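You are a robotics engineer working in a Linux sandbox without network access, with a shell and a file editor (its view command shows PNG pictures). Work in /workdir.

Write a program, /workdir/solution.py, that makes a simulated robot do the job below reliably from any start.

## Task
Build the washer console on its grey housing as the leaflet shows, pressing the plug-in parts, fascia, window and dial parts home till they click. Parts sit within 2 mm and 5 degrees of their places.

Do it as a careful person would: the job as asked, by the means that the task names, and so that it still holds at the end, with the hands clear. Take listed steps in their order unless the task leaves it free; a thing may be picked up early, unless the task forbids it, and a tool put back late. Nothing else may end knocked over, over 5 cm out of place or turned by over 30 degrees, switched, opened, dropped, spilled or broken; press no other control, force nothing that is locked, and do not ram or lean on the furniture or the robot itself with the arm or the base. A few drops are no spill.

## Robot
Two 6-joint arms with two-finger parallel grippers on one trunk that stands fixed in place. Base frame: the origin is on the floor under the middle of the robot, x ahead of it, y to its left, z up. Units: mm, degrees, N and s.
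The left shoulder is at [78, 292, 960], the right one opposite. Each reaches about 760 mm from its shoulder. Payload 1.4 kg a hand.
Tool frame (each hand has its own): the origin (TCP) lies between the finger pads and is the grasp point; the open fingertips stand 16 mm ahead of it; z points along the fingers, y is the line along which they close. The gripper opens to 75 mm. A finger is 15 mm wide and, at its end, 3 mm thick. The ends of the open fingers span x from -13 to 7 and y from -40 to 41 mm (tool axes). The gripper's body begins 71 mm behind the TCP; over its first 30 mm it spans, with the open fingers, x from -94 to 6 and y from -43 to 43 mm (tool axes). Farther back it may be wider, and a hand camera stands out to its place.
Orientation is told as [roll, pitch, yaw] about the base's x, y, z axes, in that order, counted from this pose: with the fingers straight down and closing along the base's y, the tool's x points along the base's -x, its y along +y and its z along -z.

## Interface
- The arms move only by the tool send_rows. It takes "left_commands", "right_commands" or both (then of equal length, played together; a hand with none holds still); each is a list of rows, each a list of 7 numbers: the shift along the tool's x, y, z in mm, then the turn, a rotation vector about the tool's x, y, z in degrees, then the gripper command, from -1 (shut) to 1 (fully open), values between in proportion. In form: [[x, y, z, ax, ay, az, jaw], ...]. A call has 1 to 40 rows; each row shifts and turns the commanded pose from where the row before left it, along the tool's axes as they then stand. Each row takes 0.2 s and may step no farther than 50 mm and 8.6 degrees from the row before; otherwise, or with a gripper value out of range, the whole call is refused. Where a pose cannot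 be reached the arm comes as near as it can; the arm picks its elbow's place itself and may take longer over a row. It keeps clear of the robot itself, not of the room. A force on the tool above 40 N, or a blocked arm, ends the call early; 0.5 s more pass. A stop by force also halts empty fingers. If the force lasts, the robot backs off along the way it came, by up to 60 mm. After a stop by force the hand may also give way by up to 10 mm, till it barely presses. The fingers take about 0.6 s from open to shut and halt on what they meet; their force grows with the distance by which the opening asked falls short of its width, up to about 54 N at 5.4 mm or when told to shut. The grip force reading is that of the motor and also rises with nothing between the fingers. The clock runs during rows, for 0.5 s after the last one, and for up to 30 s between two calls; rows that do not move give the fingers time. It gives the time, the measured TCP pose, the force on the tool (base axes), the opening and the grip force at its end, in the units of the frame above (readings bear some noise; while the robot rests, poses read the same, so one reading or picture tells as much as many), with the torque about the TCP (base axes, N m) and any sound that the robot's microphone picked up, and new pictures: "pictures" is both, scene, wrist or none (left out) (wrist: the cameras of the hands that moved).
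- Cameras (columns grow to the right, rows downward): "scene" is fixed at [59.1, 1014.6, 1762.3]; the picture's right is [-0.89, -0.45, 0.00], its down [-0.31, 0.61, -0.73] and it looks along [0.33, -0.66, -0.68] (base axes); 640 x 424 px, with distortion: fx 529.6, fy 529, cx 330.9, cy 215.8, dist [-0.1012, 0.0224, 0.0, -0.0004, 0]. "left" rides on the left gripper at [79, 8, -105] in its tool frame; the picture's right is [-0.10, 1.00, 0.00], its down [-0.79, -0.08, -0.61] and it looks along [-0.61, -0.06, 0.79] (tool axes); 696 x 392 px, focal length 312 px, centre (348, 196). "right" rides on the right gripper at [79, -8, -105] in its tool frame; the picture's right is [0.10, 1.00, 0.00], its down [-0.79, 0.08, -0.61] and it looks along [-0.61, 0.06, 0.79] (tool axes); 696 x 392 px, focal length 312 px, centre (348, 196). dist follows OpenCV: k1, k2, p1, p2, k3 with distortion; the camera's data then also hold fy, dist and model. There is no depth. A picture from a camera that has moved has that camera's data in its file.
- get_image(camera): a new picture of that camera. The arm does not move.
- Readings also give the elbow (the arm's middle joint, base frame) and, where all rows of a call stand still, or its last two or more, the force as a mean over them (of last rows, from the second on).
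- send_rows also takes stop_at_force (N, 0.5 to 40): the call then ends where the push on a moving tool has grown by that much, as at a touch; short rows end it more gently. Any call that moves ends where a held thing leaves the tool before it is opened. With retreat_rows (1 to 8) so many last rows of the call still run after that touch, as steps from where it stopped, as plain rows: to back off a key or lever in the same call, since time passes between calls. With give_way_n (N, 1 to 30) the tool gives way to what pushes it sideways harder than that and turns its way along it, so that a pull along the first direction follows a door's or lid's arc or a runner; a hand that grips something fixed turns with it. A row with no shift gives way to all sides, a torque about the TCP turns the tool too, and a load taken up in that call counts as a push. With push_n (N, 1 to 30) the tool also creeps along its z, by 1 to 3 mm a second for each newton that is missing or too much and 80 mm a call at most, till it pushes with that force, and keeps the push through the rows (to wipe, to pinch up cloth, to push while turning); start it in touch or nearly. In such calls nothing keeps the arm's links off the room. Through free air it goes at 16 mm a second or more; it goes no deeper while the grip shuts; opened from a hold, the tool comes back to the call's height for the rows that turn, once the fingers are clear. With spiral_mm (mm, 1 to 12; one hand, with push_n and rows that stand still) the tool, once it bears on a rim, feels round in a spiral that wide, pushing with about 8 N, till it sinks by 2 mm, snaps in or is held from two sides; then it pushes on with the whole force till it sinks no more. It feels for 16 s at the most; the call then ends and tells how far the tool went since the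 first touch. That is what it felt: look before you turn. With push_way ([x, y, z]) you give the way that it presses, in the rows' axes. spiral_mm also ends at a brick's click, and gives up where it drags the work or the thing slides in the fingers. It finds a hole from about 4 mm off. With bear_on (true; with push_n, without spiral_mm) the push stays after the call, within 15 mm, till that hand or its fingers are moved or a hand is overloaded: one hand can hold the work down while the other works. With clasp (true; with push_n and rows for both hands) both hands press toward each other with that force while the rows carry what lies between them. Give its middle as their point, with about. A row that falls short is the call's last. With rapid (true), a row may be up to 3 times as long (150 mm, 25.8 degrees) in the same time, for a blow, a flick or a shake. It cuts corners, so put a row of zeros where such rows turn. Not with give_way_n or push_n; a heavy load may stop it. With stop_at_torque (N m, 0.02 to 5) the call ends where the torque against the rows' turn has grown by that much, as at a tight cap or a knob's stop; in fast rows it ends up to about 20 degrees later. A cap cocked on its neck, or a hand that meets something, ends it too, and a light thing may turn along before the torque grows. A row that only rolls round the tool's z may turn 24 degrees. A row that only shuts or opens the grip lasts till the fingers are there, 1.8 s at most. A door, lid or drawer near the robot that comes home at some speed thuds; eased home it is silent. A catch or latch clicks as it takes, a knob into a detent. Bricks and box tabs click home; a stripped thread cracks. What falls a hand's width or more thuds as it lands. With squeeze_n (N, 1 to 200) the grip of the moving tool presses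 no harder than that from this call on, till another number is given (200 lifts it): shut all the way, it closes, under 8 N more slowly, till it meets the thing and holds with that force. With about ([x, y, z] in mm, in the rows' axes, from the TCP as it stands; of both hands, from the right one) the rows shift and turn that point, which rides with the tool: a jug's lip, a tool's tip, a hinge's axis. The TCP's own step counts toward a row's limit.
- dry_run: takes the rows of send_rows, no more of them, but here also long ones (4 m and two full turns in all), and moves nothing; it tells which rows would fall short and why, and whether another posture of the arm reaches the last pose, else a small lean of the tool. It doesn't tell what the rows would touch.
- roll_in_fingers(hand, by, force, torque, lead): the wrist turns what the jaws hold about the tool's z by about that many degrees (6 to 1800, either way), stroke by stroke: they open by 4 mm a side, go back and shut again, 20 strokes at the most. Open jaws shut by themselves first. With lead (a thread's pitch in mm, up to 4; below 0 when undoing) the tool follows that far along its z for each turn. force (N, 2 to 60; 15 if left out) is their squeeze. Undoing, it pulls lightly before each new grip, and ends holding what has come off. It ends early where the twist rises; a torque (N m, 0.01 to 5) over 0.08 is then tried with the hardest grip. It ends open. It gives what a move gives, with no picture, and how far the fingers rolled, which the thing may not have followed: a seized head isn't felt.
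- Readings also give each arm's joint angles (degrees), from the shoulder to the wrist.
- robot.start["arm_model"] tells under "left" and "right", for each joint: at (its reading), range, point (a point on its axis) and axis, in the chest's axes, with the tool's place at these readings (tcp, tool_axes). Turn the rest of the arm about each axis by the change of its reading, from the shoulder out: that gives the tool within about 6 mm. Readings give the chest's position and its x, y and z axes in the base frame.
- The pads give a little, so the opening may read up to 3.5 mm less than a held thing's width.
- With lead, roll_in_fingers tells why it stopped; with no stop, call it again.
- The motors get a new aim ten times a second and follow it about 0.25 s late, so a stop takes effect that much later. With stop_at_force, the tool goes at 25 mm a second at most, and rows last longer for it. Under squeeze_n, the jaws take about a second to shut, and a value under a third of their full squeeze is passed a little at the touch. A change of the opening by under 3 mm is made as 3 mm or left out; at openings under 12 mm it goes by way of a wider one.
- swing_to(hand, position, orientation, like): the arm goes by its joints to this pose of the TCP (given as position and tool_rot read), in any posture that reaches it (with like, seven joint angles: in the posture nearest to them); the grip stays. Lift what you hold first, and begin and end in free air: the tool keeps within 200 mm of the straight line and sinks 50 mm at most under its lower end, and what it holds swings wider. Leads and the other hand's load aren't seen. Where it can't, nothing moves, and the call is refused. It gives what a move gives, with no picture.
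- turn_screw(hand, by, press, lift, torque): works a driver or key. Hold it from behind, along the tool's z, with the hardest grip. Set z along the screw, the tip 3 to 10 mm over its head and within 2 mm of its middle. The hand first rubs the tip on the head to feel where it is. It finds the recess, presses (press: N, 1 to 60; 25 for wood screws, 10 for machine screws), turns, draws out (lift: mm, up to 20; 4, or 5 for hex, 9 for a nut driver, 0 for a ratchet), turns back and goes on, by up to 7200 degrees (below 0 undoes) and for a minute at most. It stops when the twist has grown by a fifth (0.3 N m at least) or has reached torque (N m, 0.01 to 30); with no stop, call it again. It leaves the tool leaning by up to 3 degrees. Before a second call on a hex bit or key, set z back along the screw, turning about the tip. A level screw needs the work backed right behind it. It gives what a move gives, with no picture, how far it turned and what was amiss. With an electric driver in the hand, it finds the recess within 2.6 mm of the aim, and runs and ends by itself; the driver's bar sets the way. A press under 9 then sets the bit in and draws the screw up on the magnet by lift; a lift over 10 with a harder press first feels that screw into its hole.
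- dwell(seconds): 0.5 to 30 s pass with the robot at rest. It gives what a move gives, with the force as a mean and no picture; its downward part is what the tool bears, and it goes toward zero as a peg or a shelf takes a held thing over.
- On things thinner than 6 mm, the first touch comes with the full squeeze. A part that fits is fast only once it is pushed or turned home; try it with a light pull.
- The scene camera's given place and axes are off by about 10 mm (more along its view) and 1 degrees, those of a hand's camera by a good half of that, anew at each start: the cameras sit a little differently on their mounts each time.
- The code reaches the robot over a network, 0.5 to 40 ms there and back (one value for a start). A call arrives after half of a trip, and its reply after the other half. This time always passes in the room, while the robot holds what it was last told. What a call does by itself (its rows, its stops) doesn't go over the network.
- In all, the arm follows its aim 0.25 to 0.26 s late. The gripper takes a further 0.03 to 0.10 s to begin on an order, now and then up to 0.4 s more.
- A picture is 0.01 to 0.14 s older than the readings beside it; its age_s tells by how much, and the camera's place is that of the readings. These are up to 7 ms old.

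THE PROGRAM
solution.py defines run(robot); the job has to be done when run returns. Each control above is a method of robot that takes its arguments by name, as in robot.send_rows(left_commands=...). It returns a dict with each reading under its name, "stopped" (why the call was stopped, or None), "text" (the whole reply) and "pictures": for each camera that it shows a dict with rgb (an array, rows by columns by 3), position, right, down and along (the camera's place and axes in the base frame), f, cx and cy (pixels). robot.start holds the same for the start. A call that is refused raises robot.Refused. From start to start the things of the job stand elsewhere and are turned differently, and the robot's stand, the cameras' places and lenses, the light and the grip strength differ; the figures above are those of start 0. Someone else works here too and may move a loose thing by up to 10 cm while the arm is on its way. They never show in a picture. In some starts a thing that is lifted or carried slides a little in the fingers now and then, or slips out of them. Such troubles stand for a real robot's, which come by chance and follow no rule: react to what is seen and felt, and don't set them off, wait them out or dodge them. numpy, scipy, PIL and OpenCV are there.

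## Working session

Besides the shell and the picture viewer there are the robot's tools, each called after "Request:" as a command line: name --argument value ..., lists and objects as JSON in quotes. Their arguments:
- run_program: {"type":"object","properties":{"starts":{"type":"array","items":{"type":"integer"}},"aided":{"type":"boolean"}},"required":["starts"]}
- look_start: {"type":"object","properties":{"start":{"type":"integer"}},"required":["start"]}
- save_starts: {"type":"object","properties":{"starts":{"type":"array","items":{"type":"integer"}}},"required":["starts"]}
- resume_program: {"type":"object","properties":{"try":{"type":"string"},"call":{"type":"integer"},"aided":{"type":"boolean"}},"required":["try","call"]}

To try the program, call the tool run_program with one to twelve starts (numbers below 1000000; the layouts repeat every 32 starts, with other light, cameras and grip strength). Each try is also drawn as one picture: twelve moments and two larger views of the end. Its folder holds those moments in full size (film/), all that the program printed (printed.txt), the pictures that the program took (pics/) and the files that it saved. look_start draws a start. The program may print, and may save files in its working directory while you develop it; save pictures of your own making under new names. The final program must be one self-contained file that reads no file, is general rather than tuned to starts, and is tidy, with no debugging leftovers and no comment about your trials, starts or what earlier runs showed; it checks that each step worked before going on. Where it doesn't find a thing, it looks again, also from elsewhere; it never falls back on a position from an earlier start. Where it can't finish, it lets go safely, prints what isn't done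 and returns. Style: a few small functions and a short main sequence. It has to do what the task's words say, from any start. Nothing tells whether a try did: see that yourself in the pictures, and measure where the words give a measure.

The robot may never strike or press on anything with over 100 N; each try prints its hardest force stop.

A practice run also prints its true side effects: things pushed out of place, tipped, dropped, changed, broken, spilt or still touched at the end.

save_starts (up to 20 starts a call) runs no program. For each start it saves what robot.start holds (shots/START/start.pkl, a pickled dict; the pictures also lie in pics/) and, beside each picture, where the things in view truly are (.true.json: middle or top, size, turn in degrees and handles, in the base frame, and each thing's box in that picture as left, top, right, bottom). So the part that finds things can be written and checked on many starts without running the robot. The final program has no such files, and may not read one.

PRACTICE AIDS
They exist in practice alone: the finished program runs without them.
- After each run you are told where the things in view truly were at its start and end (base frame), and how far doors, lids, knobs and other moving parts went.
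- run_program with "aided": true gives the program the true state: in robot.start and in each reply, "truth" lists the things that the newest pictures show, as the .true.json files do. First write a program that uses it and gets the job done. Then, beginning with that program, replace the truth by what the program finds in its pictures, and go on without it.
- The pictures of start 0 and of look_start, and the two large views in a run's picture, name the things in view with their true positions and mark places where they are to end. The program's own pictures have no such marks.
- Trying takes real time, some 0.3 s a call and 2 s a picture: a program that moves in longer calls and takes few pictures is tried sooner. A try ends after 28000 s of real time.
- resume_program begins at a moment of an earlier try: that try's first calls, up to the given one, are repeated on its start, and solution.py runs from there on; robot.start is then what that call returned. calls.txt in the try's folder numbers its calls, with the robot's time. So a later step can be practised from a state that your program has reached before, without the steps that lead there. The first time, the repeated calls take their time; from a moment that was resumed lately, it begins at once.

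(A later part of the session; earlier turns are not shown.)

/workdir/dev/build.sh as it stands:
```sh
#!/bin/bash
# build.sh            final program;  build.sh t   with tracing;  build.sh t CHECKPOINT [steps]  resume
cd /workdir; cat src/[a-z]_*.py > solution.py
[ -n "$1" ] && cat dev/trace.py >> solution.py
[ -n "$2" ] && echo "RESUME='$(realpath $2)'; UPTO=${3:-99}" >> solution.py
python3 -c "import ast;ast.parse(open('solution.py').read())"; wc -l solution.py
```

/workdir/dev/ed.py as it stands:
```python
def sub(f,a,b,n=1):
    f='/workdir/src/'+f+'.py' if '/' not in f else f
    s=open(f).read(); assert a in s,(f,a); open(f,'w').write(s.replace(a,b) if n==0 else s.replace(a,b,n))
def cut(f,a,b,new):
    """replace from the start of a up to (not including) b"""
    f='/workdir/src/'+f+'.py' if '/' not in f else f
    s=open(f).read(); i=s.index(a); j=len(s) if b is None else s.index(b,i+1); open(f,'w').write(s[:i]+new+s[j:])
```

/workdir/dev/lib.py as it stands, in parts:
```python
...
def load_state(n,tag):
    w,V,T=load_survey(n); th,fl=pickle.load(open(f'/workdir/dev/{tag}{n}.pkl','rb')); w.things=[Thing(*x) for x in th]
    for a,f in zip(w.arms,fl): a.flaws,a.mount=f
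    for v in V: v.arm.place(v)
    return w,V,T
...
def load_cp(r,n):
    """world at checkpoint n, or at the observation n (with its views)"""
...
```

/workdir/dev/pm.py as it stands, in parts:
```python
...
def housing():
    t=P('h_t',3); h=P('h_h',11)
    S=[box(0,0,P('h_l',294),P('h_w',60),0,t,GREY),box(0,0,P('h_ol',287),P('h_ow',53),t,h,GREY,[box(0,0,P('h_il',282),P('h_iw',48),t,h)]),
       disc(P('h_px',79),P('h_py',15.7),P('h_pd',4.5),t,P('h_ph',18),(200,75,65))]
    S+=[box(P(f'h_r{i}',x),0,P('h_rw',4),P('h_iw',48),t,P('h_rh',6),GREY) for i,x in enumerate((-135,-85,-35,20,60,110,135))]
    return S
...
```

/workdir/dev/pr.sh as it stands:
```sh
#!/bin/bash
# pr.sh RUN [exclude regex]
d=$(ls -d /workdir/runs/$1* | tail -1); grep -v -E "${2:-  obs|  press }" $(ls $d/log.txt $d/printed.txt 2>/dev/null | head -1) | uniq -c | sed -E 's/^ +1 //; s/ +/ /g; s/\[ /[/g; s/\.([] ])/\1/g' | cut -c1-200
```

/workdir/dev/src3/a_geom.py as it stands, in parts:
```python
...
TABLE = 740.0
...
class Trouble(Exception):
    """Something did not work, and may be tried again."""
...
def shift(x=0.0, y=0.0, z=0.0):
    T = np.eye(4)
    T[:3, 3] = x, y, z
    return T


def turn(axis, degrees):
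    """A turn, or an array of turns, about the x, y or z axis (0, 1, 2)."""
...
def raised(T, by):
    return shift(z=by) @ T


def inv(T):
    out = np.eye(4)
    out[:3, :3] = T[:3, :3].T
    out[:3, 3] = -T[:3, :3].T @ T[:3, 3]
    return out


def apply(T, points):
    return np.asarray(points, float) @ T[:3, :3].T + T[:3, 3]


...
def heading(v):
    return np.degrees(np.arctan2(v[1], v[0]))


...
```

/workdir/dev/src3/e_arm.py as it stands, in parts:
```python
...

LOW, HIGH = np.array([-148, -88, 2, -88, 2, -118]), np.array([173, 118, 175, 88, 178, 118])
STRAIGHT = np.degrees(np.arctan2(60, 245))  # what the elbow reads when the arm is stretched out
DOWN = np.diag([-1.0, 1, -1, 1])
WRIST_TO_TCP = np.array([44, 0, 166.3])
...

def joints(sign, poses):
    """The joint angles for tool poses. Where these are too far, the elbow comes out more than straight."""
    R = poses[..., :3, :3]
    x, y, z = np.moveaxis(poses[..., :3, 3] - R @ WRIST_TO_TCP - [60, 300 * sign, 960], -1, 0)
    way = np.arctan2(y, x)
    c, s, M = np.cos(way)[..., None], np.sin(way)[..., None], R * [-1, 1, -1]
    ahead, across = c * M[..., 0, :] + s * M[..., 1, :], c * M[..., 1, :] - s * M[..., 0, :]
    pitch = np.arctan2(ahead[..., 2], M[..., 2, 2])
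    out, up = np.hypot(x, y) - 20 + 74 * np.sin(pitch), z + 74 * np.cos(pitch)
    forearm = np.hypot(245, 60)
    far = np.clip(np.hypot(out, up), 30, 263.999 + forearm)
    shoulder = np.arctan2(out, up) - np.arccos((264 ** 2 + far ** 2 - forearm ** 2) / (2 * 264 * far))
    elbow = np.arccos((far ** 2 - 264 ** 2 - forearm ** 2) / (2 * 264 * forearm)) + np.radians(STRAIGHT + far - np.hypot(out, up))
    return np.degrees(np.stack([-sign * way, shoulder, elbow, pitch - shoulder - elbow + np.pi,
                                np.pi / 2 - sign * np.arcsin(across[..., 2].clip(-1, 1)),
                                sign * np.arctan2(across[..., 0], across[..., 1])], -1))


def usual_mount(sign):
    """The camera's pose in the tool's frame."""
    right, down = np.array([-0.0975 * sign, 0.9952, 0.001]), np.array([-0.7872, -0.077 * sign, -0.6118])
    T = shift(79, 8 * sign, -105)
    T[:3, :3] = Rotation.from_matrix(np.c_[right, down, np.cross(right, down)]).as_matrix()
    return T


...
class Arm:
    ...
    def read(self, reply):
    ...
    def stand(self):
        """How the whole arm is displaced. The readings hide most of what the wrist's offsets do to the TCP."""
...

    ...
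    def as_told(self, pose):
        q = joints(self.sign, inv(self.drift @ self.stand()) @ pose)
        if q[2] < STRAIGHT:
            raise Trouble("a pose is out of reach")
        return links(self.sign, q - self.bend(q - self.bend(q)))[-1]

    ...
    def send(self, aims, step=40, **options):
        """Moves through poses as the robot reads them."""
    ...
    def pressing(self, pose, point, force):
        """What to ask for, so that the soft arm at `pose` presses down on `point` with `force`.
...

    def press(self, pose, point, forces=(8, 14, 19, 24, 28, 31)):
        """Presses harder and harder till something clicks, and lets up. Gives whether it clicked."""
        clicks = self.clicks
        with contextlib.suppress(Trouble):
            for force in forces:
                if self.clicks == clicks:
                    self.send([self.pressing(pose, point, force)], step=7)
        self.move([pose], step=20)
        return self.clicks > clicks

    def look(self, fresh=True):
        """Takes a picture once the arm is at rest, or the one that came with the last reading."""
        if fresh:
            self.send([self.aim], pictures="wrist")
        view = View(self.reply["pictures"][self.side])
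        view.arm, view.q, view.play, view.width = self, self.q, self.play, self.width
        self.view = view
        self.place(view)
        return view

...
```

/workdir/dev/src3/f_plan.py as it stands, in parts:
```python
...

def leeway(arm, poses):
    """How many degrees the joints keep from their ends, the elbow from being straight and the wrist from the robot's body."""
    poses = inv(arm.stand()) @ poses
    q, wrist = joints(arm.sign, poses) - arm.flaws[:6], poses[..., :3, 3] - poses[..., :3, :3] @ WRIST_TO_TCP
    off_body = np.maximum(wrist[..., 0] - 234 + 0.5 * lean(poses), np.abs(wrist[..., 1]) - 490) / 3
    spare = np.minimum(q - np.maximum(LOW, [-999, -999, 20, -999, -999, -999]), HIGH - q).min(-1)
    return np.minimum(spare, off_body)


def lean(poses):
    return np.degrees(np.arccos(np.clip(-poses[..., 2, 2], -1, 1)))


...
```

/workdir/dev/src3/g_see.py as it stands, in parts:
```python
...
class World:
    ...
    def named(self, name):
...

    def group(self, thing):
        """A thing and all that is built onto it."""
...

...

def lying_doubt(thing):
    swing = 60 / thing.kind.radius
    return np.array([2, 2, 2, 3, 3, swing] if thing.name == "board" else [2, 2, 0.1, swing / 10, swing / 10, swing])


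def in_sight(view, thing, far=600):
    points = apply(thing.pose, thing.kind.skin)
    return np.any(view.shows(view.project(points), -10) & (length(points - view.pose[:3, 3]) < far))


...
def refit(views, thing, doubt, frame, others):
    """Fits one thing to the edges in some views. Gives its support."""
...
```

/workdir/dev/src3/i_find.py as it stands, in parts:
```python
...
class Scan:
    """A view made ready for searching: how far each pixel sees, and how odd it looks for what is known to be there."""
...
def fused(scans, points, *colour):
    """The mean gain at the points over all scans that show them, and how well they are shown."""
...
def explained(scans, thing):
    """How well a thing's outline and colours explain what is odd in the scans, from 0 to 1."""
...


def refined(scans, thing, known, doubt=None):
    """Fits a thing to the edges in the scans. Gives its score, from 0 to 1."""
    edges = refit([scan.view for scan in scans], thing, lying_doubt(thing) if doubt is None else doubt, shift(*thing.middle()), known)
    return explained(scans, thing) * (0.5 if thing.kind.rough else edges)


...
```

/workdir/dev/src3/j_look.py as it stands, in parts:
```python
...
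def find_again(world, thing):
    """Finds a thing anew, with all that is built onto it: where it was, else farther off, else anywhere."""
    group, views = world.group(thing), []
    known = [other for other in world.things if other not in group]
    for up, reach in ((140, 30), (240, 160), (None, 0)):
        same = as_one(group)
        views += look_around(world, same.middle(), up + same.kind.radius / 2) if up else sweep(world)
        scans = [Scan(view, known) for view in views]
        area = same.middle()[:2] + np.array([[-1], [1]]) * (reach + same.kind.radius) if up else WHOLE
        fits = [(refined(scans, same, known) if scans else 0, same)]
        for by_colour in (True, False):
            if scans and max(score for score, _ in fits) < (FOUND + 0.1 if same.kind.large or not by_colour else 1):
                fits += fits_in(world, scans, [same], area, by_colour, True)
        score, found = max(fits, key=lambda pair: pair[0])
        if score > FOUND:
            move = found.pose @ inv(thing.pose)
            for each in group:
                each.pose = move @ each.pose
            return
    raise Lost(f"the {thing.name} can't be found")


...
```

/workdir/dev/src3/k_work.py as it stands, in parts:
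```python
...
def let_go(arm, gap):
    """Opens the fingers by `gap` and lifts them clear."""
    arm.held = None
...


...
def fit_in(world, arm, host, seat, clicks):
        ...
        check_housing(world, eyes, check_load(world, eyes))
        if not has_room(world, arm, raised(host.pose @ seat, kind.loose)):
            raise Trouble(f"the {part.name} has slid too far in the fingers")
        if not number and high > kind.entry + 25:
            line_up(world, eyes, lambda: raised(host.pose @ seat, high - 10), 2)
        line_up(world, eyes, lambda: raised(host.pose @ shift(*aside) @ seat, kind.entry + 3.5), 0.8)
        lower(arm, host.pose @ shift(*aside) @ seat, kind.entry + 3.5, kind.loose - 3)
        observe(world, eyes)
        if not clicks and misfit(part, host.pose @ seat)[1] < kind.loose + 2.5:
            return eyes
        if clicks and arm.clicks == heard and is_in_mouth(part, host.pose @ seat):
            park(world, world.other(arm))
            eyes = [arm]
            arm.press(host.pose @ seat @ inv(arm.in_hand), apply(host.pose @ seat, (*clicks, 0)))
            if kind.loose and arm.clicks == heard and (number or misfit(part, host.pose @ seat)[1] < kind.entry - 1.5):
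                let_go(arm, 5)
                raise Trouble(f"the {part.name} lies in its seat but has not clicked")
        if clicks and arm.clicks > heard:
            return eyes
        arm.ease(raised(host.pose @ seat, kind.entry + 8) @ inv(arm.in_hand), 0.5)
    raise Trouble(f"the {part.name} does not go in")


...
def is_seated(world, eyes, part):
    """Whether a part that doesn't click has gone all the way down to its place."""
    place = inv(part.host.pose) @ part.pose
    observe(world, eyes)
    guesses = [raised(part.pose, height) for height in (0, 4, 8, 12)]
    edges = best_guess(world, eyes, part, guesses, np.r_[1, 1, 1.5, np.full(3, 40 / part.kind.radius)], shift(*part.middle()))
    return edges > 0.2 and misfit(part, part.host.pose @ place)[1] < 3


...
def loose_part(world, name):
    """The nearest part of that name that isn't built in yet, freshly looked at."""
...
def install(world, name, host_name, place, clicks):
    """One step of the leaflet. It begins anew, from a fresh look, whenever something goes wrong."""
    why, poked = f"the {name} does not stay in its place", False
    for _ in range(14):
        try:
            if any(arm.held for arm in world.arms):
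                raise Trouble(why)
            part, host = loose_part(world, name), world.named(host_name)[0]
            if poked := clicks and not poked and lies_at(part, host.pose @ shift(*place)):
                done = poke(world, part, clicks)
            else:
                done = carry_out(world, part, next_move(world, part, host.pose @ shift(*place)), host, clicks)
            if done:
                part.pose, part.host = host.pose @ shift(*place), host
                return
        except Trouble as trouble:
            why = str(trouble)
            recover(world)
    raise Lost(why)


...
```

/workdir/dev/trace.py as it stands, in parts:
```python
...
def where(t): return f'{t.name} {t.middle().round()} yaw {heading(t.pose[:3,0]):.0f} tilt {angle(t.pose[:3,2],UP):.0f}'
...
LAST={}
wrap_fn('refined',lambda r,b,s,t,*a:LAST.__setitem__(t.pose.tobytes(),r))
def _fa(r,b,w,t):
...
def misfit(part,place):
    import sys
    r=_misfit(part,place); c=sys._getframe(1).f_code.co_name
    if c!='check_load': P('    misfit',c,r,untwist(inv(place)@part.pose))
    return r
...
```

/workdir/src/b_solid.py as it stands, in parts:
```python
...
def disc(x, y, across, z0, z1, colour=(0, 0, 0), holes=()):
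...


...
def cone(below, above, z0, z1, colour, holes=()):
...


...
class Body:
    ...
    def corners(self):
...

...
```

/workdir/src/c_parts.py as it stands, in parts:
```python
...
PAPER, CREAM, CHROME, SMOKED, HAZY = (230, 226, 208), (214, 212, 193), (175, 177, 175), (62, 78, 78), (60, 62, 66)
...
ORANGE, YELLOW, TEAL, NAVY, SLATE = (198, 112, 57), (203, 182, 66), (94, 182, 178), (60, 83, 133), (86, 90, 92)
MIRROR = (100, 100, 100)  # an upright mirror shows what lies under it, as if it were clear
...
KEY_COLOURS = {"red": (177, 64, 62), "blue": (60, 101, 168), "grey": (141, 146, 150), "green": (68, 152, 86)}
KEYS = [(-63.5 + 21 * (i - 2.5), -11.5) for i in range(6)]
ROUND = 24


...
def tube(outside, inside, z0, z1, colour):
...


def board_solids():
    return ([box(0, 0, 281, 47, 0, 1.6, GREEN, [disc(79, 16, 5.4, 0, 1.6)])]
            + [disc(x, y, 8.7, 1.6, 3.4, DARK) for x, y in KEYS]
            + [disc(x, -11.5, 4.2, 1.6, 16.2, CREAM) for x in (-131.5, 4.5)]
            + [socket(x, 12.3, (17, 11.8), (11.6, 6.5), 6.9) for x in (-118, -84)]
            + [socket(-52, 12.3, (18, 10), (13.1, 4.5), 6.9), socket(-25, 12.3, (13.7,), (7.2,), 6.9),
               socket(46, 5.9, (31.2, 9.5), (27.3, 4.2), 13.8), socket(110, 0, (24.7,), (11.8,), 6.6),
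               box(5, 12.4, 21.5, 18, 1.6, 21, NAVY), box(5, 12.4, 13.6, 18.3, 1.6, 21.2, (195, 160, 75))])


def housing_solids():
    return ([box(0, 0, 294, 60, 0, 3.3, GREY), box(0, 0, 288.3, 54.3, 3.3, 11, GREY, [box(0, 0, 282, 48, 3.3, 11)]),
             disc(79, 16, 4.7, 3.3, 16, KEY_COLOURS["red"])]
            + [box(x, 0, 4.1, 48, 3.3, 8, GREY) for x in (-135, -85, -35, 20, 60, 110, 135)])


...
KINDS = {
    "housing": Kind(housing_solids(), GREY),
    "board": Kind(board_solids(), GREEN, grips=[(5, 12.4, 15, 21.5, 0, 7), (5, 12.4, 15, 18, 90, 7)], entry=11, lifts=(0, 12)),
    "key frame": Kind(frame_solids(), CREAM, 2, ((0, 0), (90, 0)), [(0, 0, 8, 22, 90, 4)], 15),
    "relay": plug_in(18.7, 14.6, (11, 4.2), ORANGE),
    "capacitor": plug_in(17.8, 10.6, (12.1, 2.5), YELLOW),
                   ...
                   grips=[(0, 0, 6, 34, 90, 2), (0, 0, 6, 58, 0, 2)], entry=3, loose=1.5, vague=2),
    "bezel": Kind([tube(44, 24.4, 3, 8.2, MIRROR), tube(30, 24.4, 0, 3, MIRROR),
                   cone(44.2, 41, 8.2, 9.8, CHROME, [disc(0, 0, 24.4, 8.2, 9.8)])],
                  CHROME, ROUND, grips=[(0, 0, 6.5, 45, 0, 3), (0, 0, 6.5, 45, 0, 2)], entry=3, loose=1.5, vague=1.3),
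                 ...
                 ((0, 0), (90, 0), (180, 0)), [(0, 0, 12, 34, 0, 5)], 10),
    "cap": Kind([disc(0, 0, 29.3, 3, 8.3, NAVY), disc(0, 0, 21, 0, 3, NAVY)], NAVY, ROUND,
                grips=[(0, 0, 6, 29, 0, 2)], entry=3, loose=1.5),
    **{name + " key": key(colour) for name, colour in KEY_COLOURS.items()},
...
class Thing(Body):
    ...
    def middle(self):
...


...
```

View /workdir/v/a.png

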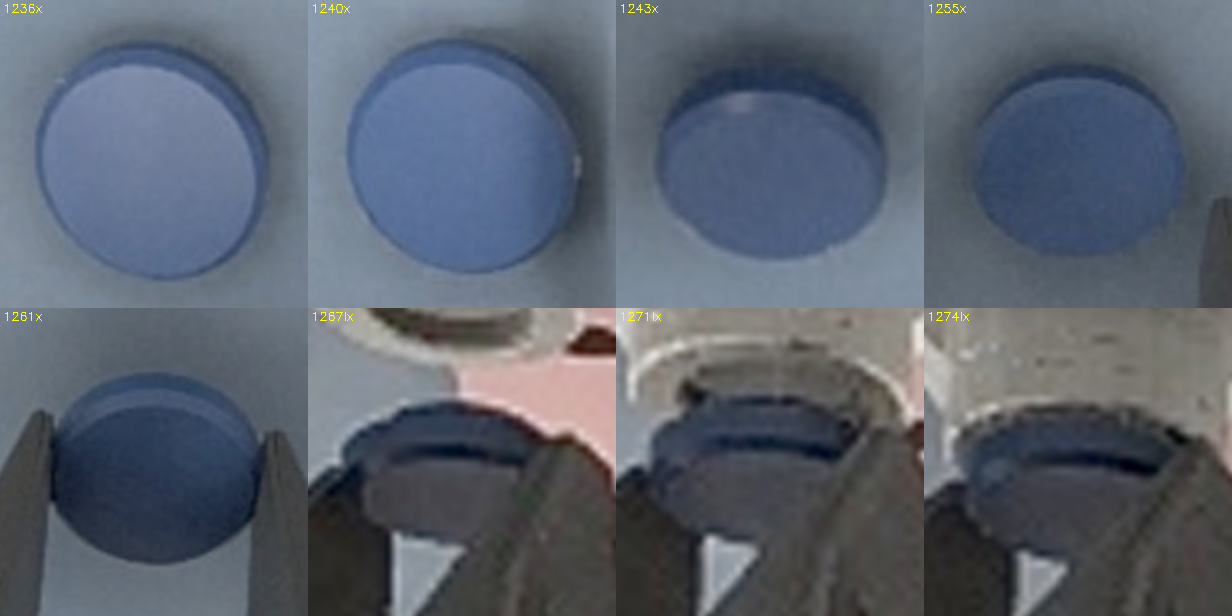

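```bash
cd /workdir; python3 - <<'E'
exec(open('dev/ed.py').read())
sub('c_parts','''[tube(44, 24.4, 3, 8.2, MIRROR), tube(30, 24.4, 0, 3, MIRROR),
                   cone(44.2, 41, 8.2, 9.8, CHROME, [disc(0, 0, 24.4, 8.2, 9.8)])]''','''[tube(44, 24.3, 3, 8.6, MIRROR), tube(30, 24.3, 0, 3, MIRROR),
                   cone(44.2, 41, 8.6, 10.6, CHROME, [disc(0, 0, 24.3, 8.6, 10.6)])]''')
sub('c_parts','''[disc(0, 0, 29.3, 3, 8.3, NAVY), disc(0, 0, 21, 0, 3, NAVY)], NAVY, ROUND,
                grips=[(0, 0, 6, 29, 0, 2)], entry=3, loose=1.5),''','''[disc(0, 0, 29.3, 3, 8.4, NAVY), disc(0, 0, 21, 0, 3, NAVY), cone(29.3, 26, 8.4, 10.2, NAVY)], NAVY, ROUND,
                grips=[(0, 0, 6.5, 29, 0, 3), (0, 0, 6.5, 29, 0, 2)], entry=3, loose=1.5),''')
# ---- housing's pin
sub('c_parts','''ROUND = 24
''','''PIN = (79, 16)  # the red pin that tells the housing's ends apart
ROUND = 24
''')
sub('c_parts','[disc(79, 16, 5.4, 0, 1.6)]','[disc(*PIN, 5.4, 0, 1.6)]')
sub('c_parts','disc(79, 16, 4.7, 3.3, 16,','disc(*PIN, 4.8, 3.3, 16,')
sub('i_find','''def refined(scans, thing, known, doubt=None):
    """Fits a thing to the edges in the scans. Gives its score, from 0 to 1."""
    edges = refit([scan.view for scan in scans], thing, lying_doubt(thing) if doubt is None else doubt, shift(*thing.middle()), known)
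    return explained(scans, thing) * (0.5 if thing.kind.rough else edges)
''','''def turn_by_pin(scans, housing):
    """Turns the bare housing half round if its pin shows at the other end."""
    pin = np.array([(PIN[0] + x, PIN[1] + y, z) for x in range(-4, 5, 2) for y in range(-4, 5, 2) for z in (8, 11, 14)])
    poses = housing.pose, housing.pose @ turn(2, 180)
    here, there = (fused(scans, apply(pose, pin), np.multiply(KEY_COLOURS["red"], 0.7))[0].clip(0).mean() for pose in poses)
    housing.pose = poses[bool(there > here + 0.01)]


def refined(scans, thing, known, doubt=None, expected=False):
    """Fits a thing to the edges in the scans. Gives its score, from 0 to 1. Where it is expected, good edges are enough."""
    if thing.kind is KINDS["housing"]:
        turn_by_pin(scans, thing)
    edges = refit([scan.view for scan in scans], thing, lying_doubt(thing) if doubt is None else doubt, shift(*thing.middle()), known)
    return max(explained(scans, thing), edges * expected) * (0.5 if thing.kind.rough else edges)
''')
sub('j_look','fits = [(refined(scans, same, known) if scans else 0, same)]','fits = [(refined(scans, same, known, expected=True) if scans else 0, same)]')
cut('g_see','def lying_doubt','def in_sight','''def lying_doubt(thing):
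    swing = 60 / thing.kind.radius
    if thing.name == "board" or thing.corners()[:, 2].min() > TABLE + 5:
        return np.array([2, 2, 2, 3, 3, swing])
    return np.array([2, 2, 0.1, swing / 10, swing / 10, swing])


''')
# ---- reach
cut('e_arm','def joints','def usual_mount','''def joints(sign, poses, longest=None):
    """The joint angles for tool poses. Where these are too far, the elbow comes out more than straight.

    With `longest`, the wrist comes as near as it can without going farther than that from the shoulder.
    """
    R = poses[..., :3, :3]
    x, y, z = np.moveaxis(poses[..., :3, 3] - R @ WRIST_TO_TCP - [60, 300 * sign, 960], -1, 0)
    way = np.arctan2(y, x)
    c, s, M = np.cos(way)[..., None], np.sin(way)[..., None], R * [-1, 1, -1]
    ahead, across = c * M[..., 0, :] + s * M[..., 1, :], c * M[..., 1, :] - s * M[..., 0, :]
    pitch = np.arctan2(ahead[..., 2], M[..., 2, 2])
    out, up = np.hypot(x, y) - 20 + 74 * np.sin(pitch), z + 74 * np.cos(pitch)
    far = np.clip(np.hypot(out, up), 30, longest or 263.999 + FOREARM)
    shoulder = np.arctan2(out, up) - np.arccos((264 ** 2 + far ** 2 - FOREARM ** 2) / (2 * 264 * far))
    elbow = np.arccos((far ** 2 - 264 ** 2 - FOREARM ** 2) / (2 * 264 * FOREARM))
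    elbow = elbow + np.radians(STRAIGHT + (0 if longest else far - np.hypot(out, up)))
    return np.degrees(np.stack([-sign * way, shoulder, elbow, pitch - shoulder - elbow + np.pi,
                                np.pi / 2 - sign * np.arcsin(across[..., 2].clip(-1, 1)),
                                sign * np.arctan2(across[..., 0], across[..., 1])], -1))


''')
sub('e_arm','''STRAIGHT = np.degrees''','''FOREARM = np.hypot(245, 60)
STRAIGHT = np.degrees''')
sub('e_arm','''        q = joints(self.sign, inv(self.drift @ self.stand()) @ pose)
        if q[2] < STRAIGHT:
            raise Trouble("a pose is out of reach")
''','''        q = joints(self.sign, inv(self.drift @ self.stand()) @ pose, 514.5)
''')
cut('f_plan','def leeway','def lean','''def leeway(arm, poses):
    """How many degrees the joints keep from their ends. The arm's spare reach and the wrist's way to the body count too."""
    poses = inv(arm.stand()) @ poses
    q, wrist = joints(arm.sign, poses), poses[..., :3, 3] - poses[..., :3, :3] @ WRIST_TO_TCP
    off_body = np.maximum(wrist[..., 0] - 234 + 0.5 * lean(poses), np.abs(wrist[..., 1]) - 490) / 3
    bent = q[..., 2] - STRAIGHT
    reach = np.where(bent > 0, (264 + FOREARM) * (1 - np.cos(np.radians(bent / 2))), bent)
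    spare = np.minimum(q - arm.flaws[:6] - LOW, HIGH - q + arm.flaws[:6]).min(-1)
    return np.minimum(spare, np.minimum(off_body, 0.75 * reach - 1))


''')
sub('e_arm','np.array([-148, -88, 2, -88, 2, -118])','np.array([-148, -88, -999, -88, 2, -118])')
# ---- pressing
cut('e_arm','    def press(self','    def look','''    def press(self, pose, point):
        """Presses harder and harder till something clicks, and lets up softly. Gives whether it clicked."""
        clicks = self.clicks
        with contextlib.suppress(Trouble):
            for force in (8, 14, 19, 24, 28, 31, 34, 37):
                self.send([self.pressing(pose, point, force)], step=7)
                if self.clicks > clicks:
                    break
        self.send([self.pressing(pose, point, force * share) for share in (0.3, 0.15, 0.05, 0.01, 0)], step=15)
        return self.clicks > clicks

''')
sub('k_work','if not clicks and misfit(part, host.pose @ seat)[1] < kind.loose + 2.5:','if not clicks and misfit(part, host.pose @ seat)[1] < kind.loose + (2.2 if kind.radius > 100 else 4):')
sub('k_work','''            if kind.loose and arm.clicks == heard and (number or misfit(part, host.pose @ seat)[1] < kind.entry - 1.5):
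                let_go(arm, 5)
''','''            if kind.loose and arm.clicks == heard:
                part.pose = raised(host.pose @ seat, 1.5)
                let_go(arm, 5)
''')
sub('k_work','return edges > 0.2 and misfit(part, part.host.pose @ place)[1] < 3','return edges > 0.2 and misfit(part, part.host.pose @ place)[1] < 2 + part.kind.loose / 3')
sub('k_work','''            part, host = loose_part(world, name), world.named(host_name)[0]
''','''            part, host = loose_part(world, name), world.named(host_name)[0]
            if world.group(host) == [host] and not host.host:
                find_again(world, host)
''')
E
grep -n "LOW" src/*; sed -i "s/    if c!='check_load': P/    if c!='check_load' and r[0]<12: P/" dev/trace.py; export OMP_NUM_THREADS=1; python3 dev/refine.py bezel cap; cat > /tmp/t2.py <<'E'
exec(open('/workdir/dev/lib.py').read())
for n in (0,3,5,7,8,12,18,31):
    w,V,T=load_state(n,'th'); h=w.named('housing')[0]; scans=[Scan(v,[]) for v in V]
    pin = np.array([(PIN[0] + x, PIN[1] + y, z) for x in range(-4, 5, 2) for y in range(-4, 5, 2) for z in (8, 11, 14)])
    print(n,round(heading(h.pose[:3,0])),[round(float(fused(scans, apply(pose, pin), np.multiply(KEY_COLOURS["red"], 0.7))[0].clip(0).mean()),3) for pose in (h.pose,h.pose@turn(2,180))])
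V=[load_cp('038_start101',c).view for c in (122,125,128)]; w=load_cp('038_start101',128); h=w.named('housing')[0]; scans=[Scan(v,[t for t in w.things if t is not h]) for v in V]
print(round(heading(h.pose[:3,0])),[round(float(fused(scans, apply(pose, pin), np.multiply(KEY_COLOURS["red"], 0.7))[0].clip(0).mean()),3) for pose in (h.pose,h.pose@turn(2,180))])
E
python3 /tmp/t2.py
```

```text
src/c_parts.py:10:ORANGE, YELLOW, TEAL, NAVY, SLATE = (198, 112, 57), (203, 182, 66), (94, 182, 178), (60, 83, 133), (86, 90, 92)
src/c_parts.py:109:    "capacitor": plug_in(17.8, 10.6, (12.1, 2.5), YELLOW),
src/e_arm.py:5:LOW, HIGH = np.array([-148, -88, -999, -88, 2, -118]), np.array([173, 118, 175, 88, 178, 118])
src/f_plan.py:56:    spare = np.minimum(q - arm.flaws[:6] - LOW, HIGH - q + arm.flaws[:6]).min(-1)
bezel 33 views, support 0.423
  disc     0.0 +0.0     0.0 -0.1 |    44.0 +0.1 |     3.0  .       8.6 +0.5
  disc     0.0 +0.0     0.0 +0.0 |    24.3 -0.1 |     3.0 +0.4     8.6 +0.7
  disc     0.0 +0.2     0.0  .   |    30.0  .   |     0.0  .       3.0 +0.6
  disc     0.0 -0.1     0.0 -0.1 |    24.3  .   |     0.0  .       3.0 +0.4
  box    -22.1  .      22.1  .   |   -22.1  .      22.1  .   |     8.6 +0.5    10.6 +0.8
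  disc     0.0 -0.0     0.0 +0.0 |    24.3 -0.1 |     8.6 +0.7    10.6 +0.8
cap 9 views, support 0.565
  disc     0.0 +0.0     0.0 +0.0 |    29.3 -0.2 |     3.0  .       8.4 +0.6
  box    -14.7  .      14.7  .   |   -14.7  .      14.7  .   |     8.4 +0.6    10.2 +0.4
0 -92 [0.455, 0.0]
3 -91 [0.333, 0.0]
5 -92 [0.443, 0.0]
7 -94 [0.458, 0.0]
8 -88 [0.394, 0.0]
12 -86 [0.426, 0.0]
18 -89 [0.319, 0.0]
31 -95 [0.331, 0.0]
88 [0.0, 0.412]
```

```bash
cd /workdir; python3 - <<'E'
exec(open('dev/ed.py').read())
sub('c_parts','disc(0, 0, 29.3, 3, 8.4, NAVY), disc(0, 0, 21, 0, 3, NAVY), cone(29.3, 26, 8.4, 10.2, NAVY)','disc(0, 0, 29.2, 3, 8.7, NAVY), disc(0, 0, 21, 0, 3, NAVY), cone(29.2, 26, 8.7, 10.5, NAVY)')
E
dev/build.sh t runs/038_start103/cp_1279.pkl
```

```text
2123 solution.py
```

Request:
resume_program --try "038_start103" --call 1279

```text
start 103: the program crashed; ended at 2905 s after 10 calls; force stops 0; side effects: none; picture: runs/039_start103/film.png
truly, at the start (base frame, mm): console housing middle [513.0, 109.0, 749.0], turned -94.0 degrees; circuit board middle [355.0, 386.0, 751.0], turned 75.0 degrees; key frame middle [607.0, 423.0, 746.0], turned -89.0 degrees; red push key middle [437.0, 395.0, 755.0], turned 162.0 degrees; blue push key middle [363.0, 160.0, 755.0], turned -161.0 degrees; grey push key middle [294.0, 212.0, 755.0], turned -40.0 degrees; grey push key middle [312.0, -239.0, 755.0], turned 85.0 degrees; grey push key middle [405.0, -123.0, 755.0], turned -79.0 degrees; green push key middle [315.0, -39.0, 755.0], turned 167.0 degrees; light ring middle [334.0, -151.0, 751.0], turned 95.0 degrees; console fascia middle [623.0, 132.0, 756.0], turned -89.0 degrees; relay middle [710.0, 375.0, 747.0], turned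 -77.0 degrees; relay middle [352.0, 209.0, 747.0], turned 72.0 degrees; film capacitor middle [567.0, 514.0, 745.0], turned 162.0 degrees; buzzer middle [363.0, 114.0, 748.0], turned -131.0 degrees; time display middle [652.0, 354.0, 746.0], turned 87.0 degrees
truly, at the end (base frame, mm): console housing middle [512.0, 111.0, 749.0], turned -95.0 degrees; red push key middle [511.0, 227.0, 768.0], turned -47.0 degrees; blue push key middle [509.0, 206.0, 768.0], turned 53.0 degrees; grey push key middle [506.0, 164.0, 768.0], turned -117.0 degrees; grey push key middle [507.0, 185.0, 768.0], turned -142.0 degrees; grey push key middle [504.0, 143.0, 768.0], turned -100.0 degrees; green push key middle [502.0, 122.0, 768.0], turned 12.0 degrees; light ring middle [504.0, 0.0, 761.0], turned 120.0 degrees; console fascia middle [512.0, 111.0, 761.0], turned -95.0 degrees; time display middle [509.0, 64.0, 764.0], turned -95.0 degrees; selector rotor middle [504.0, 1.0, 772.0], turned -168.0 degrees; display window middle [508.0, 65.0, 779.0], turned 86.0 degrees; dial bezel middle [330.0, 23.0, 745.0], turned 95.0 degrees; programme grip middle [699.0, 169.0, 749.0], turned -160.0 degrees; centre cap middle [675.0, -247.0, 745.0], turned 40.0 degrees; board rest middle [415.0, 100.0, 746.0], turned -90.0 degrees
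cpu 5 real 1078 mem 219; 
Traceback (most recent call last):
  File "solution.py", line 2117, in run
    try: _run(spy) if not RESUME else _resume(spy)
                                      ~~~~~~~^^^^^
  File "solution.py", line 2121, in _resume
    for step in STEPS[sum(t.host is not None for t in w.things):][:UPTO]: install(w,*step)
                                                                          ~~~~~~~^^^^^^^^^
  File "solution.py", line 2048, in g
    r=f(*a,**k)
  File "solution.py", line 1984, in install
    part, host = loose_part(world, name), world.named(host_name)[0]
                 ~~~~~~~~~~^^^^^^^^^^^^^
  File "solution.py", line 1946, in loose_part
    find_again(world, part)
    ~~~~~~~~~~^^^^^^^^^^^^^
  File "solution.py", line 2048, in g
    r=f(*a,**k)
  File "solution.py", line 1704, in find_again
    fits = [(refined(scans, same, known, expected=True) if scans else 0, same)]
             ~~~~~~~^^^^^^^^^^^^^^^^^^^^^^^^^^^^^^^^^^^
  File "solution.py", line 2049, in g
    if after: after(r,b,*a,**k)
              ~~~~~^^^^^^^^^^^^
TypeError: <lambda>() got an unexpected keyword argument 'expected'
```

```bash
cd /workdir; sed -i "s/wrap_fn('refined',lambda r,b,s,t,\*a:/wrap_fn('refined',lambda r,b,s,t,*a,**k:/" dev/trace.py; dev/build.sh t runs/038_start103/cp_1279.pkl
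```

```text
2123 solution.py
```

Request:
resume_program --try "038_start103" --call 1279

```text
start 103: the program crashed; ended at 3310 s after 173 calls; force stops 0; side effects: none; picture: runs/040_start103/film.png
truly, at the start (base frame, mm): console housing middle [513.0, 109.0, 749.0], turned -94.0 degrees; circuit board middle [355.0, 386.0, 751.0], turned 75.0 degrees; key frame middle [607.0, 423.0, 746.0], turned -89.0 degrees; red push key middle [437.0, 395.0, 755.0], turned 162.0 degrees; blue push key middle [363.0, 160.0, 755.0], turned -161.0 degrees; grey push key middle [294.0, 212.0, 755.0], turned -40.0 degrees; grey push key middle [312.0, -239.0, 755.0], turned 85.0 degrees; grey push key middle [405.0, -123.0, 755.0], turned -79.0 degrees; green push key middle [315.0, -39.0, 755.0], turned 167.0 degrees; light ring middle [334.0, -151.0, 751.0], turned 95.0 degrees; console fascia middle [623.0, 132.0, 756.0], turned -89.0 degrees; relay middle [710.0, 375.0, 747.0], turned -77.0 degrees; relay middle [352.0, 209.0, 747.0], turned 72.0 degrees; film capacitor middle [567.0, 514.0, 745.0], turned 162.0 degrees; buzzer middle [363.0, 114.0, 748.0], turned -131.0 degrees; time display middle [652.0, 354.0, 746.0], turned 87.0 degrees
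truly, at the end (base frame, mm): console housing middle [514.0, 110.0, 749.0], turned -94.0 degrees; console fascia middle [514.0, 110.0, 761.0], turned -94.0 degrees; dial bezel middle [506.0, 0.0, 780.0], turned -177.0 degrees; centre cap middle [675.0, -247.0, 745.0], turned 40.0 degrees; plug-in parts holder middle [520.0, 362.0, 746.0], turned -90.0 degrees; parts bin middle [840.0, 570.0, 802.0], turned -88.0 degrees
cpu 93 real 267 mem 588; 1303 the bezel is not in the fingers; 1367 stopped in row 1 (left hand): the arm was blocked (hand on something outside); the commanded pose is now the measured one; 1371 the bezel lies in its seat but has not clicked
Traceback (most recent call last):
  File "solution.py", line 2117, in run
    try: _run(spy) if not RESUME else _resume(spy)
                                      ~~~~~~~^^^^^
  File "solution.py", line 2121, in _resume
    for step in STEPS[sum(t.host is not None for t in w.things):][:UPTO]: install(w,*step)
                                                                          ~~~~~~~^^^^^^^^^
  File "solution.py", line 2048, in g
    r=f(*a,**k)
  File "solution.py", line 1984, in install
    part, host = loose_part(world, name), world.named(host_name)[0]
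                 ~~~~~~~~~~^^^^^^^^^^^^^
  File "solution.py", line 1946, in loose_part
    find_again(world, part)
    ~~~~~~~~~~^^^^^^^^^^^^^
  File "solution.py", line 2048, in g
    r=f(*a,**k)
  File "solution.py", line 1714, in find_again
    raise Lost(f"the {thing.name} can't be found")
<run_path>.Lost: the bezel can't be found
```

```bash
cd /workdir; dev/pr.sh 040 " obs\|there edges\|guess" | grep -v "clear way\| obs \|there edges\|guess" | cut -c1-130
```

```text
1289 found bezel [332 23 745] yaw -13 tilt 2 moved 1.7 0 best 0.28
1289 MOVE bezel left w 45 final leans 18 20
1303 TROUBLE the bezel is not in the fingers
1306 recovered
1327 found bezel [316 29 745] yaw -44 tilt 2 moved 15.7 0 best 0.25
1327 MOVE bezel left w 45 final leans 22 20
1344 taken w 43.00 in hand [-2 0.5 -0.3 0.9 -0.4 -0.5]
1348 watcher [-169.6 -169.1 120.9]
1350 load [-1.4 -0.2 1.8 0.9 -0.6 -0.1] sup 0.26 base 0.74 w 43.00
1354 lined [0.9 -0.4 0.1 -0.2 -0 0.2]
1357 misfit is_in_mouth [0.1 2.5] [-0 0.1 2.3 0.8 0 -0.2]
1359 press 8 [-0.1 0.1 2.2] [0.2 -0.4 0.4]
1360 press 14 [-1.5 0.1 0 ] [-0.8 0.5 6.8]
1361 press 19 [-3.2 -0.9 -1.8] [0.6 0.3 15.3]
1362 press 24 [-3.6 -0.9 -2.7] [0.8 -1.1 18.3]
1363 press 28 [-2.7 -2.2 -3.4] [-1.9 2.7 22.9]
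1364 press 31 [-2.5 -2 -4.4] [-4.7 5.1 26.4]
1365 press 34 [-2.5 -2.1 -6 ] [-5.1 4.7 29.3]
1366 press 37 [-3.5 -1.3 -10.8] [-6.5 6.5 30.5]
1367 # stopped in row 1 (left hand): the arm was blocked (hand on something outside); the commanded pose is now the measured one
1367 TROUBLE stopped in row 1 (left hand): the arm was blocked (hand on something outside); the commanded pose is now the measured
1367 press 11.1 [-3.1 -0.6 2.5] [-0.1 0.8 0.7]
1367 press 5.55 [-3.1 -0.6 2.5] [-0.1 0.8 0.7]
1367 press 1.85 [-3.1 -0.6 2.5] [-0.1 0.8 0.7]
1367 press 0.37 [-3.1 -0.6 2.5] [-0.1 0.8 0.7]
1367 press 0 [-3.1 -0.6 2.5] [-0.1 0.8 0.7]
1368 PRESS False
1371 TROUBLE the bezel lies in its seat but has not clicked
1374 recovered
1376 glide l [-1.8 0.4 -14.1] [-0.7 0.3 0.3]
1380 glide l [-3.6 -2 -16.1] [0.2 0.1 -0.4]
1383 glide l [-1.2 -0.8 -15.8] [-0.6 0.1 0 ]
1390 glide l [-1 -0.8 -15.3] [-0.7 -0.7 0.9]
1393 glide l [-0.9 -1.6 -14.6] [0.4 0.5 -0.7]
1430 glide l [-0.4 -1.3 -12 ] [-1.6 -0.4 -0.3]
1433 glide l [-1.3 -2.6 -15.7] [0.3 -0.5 0.5]
1452 SWEEP 18
```

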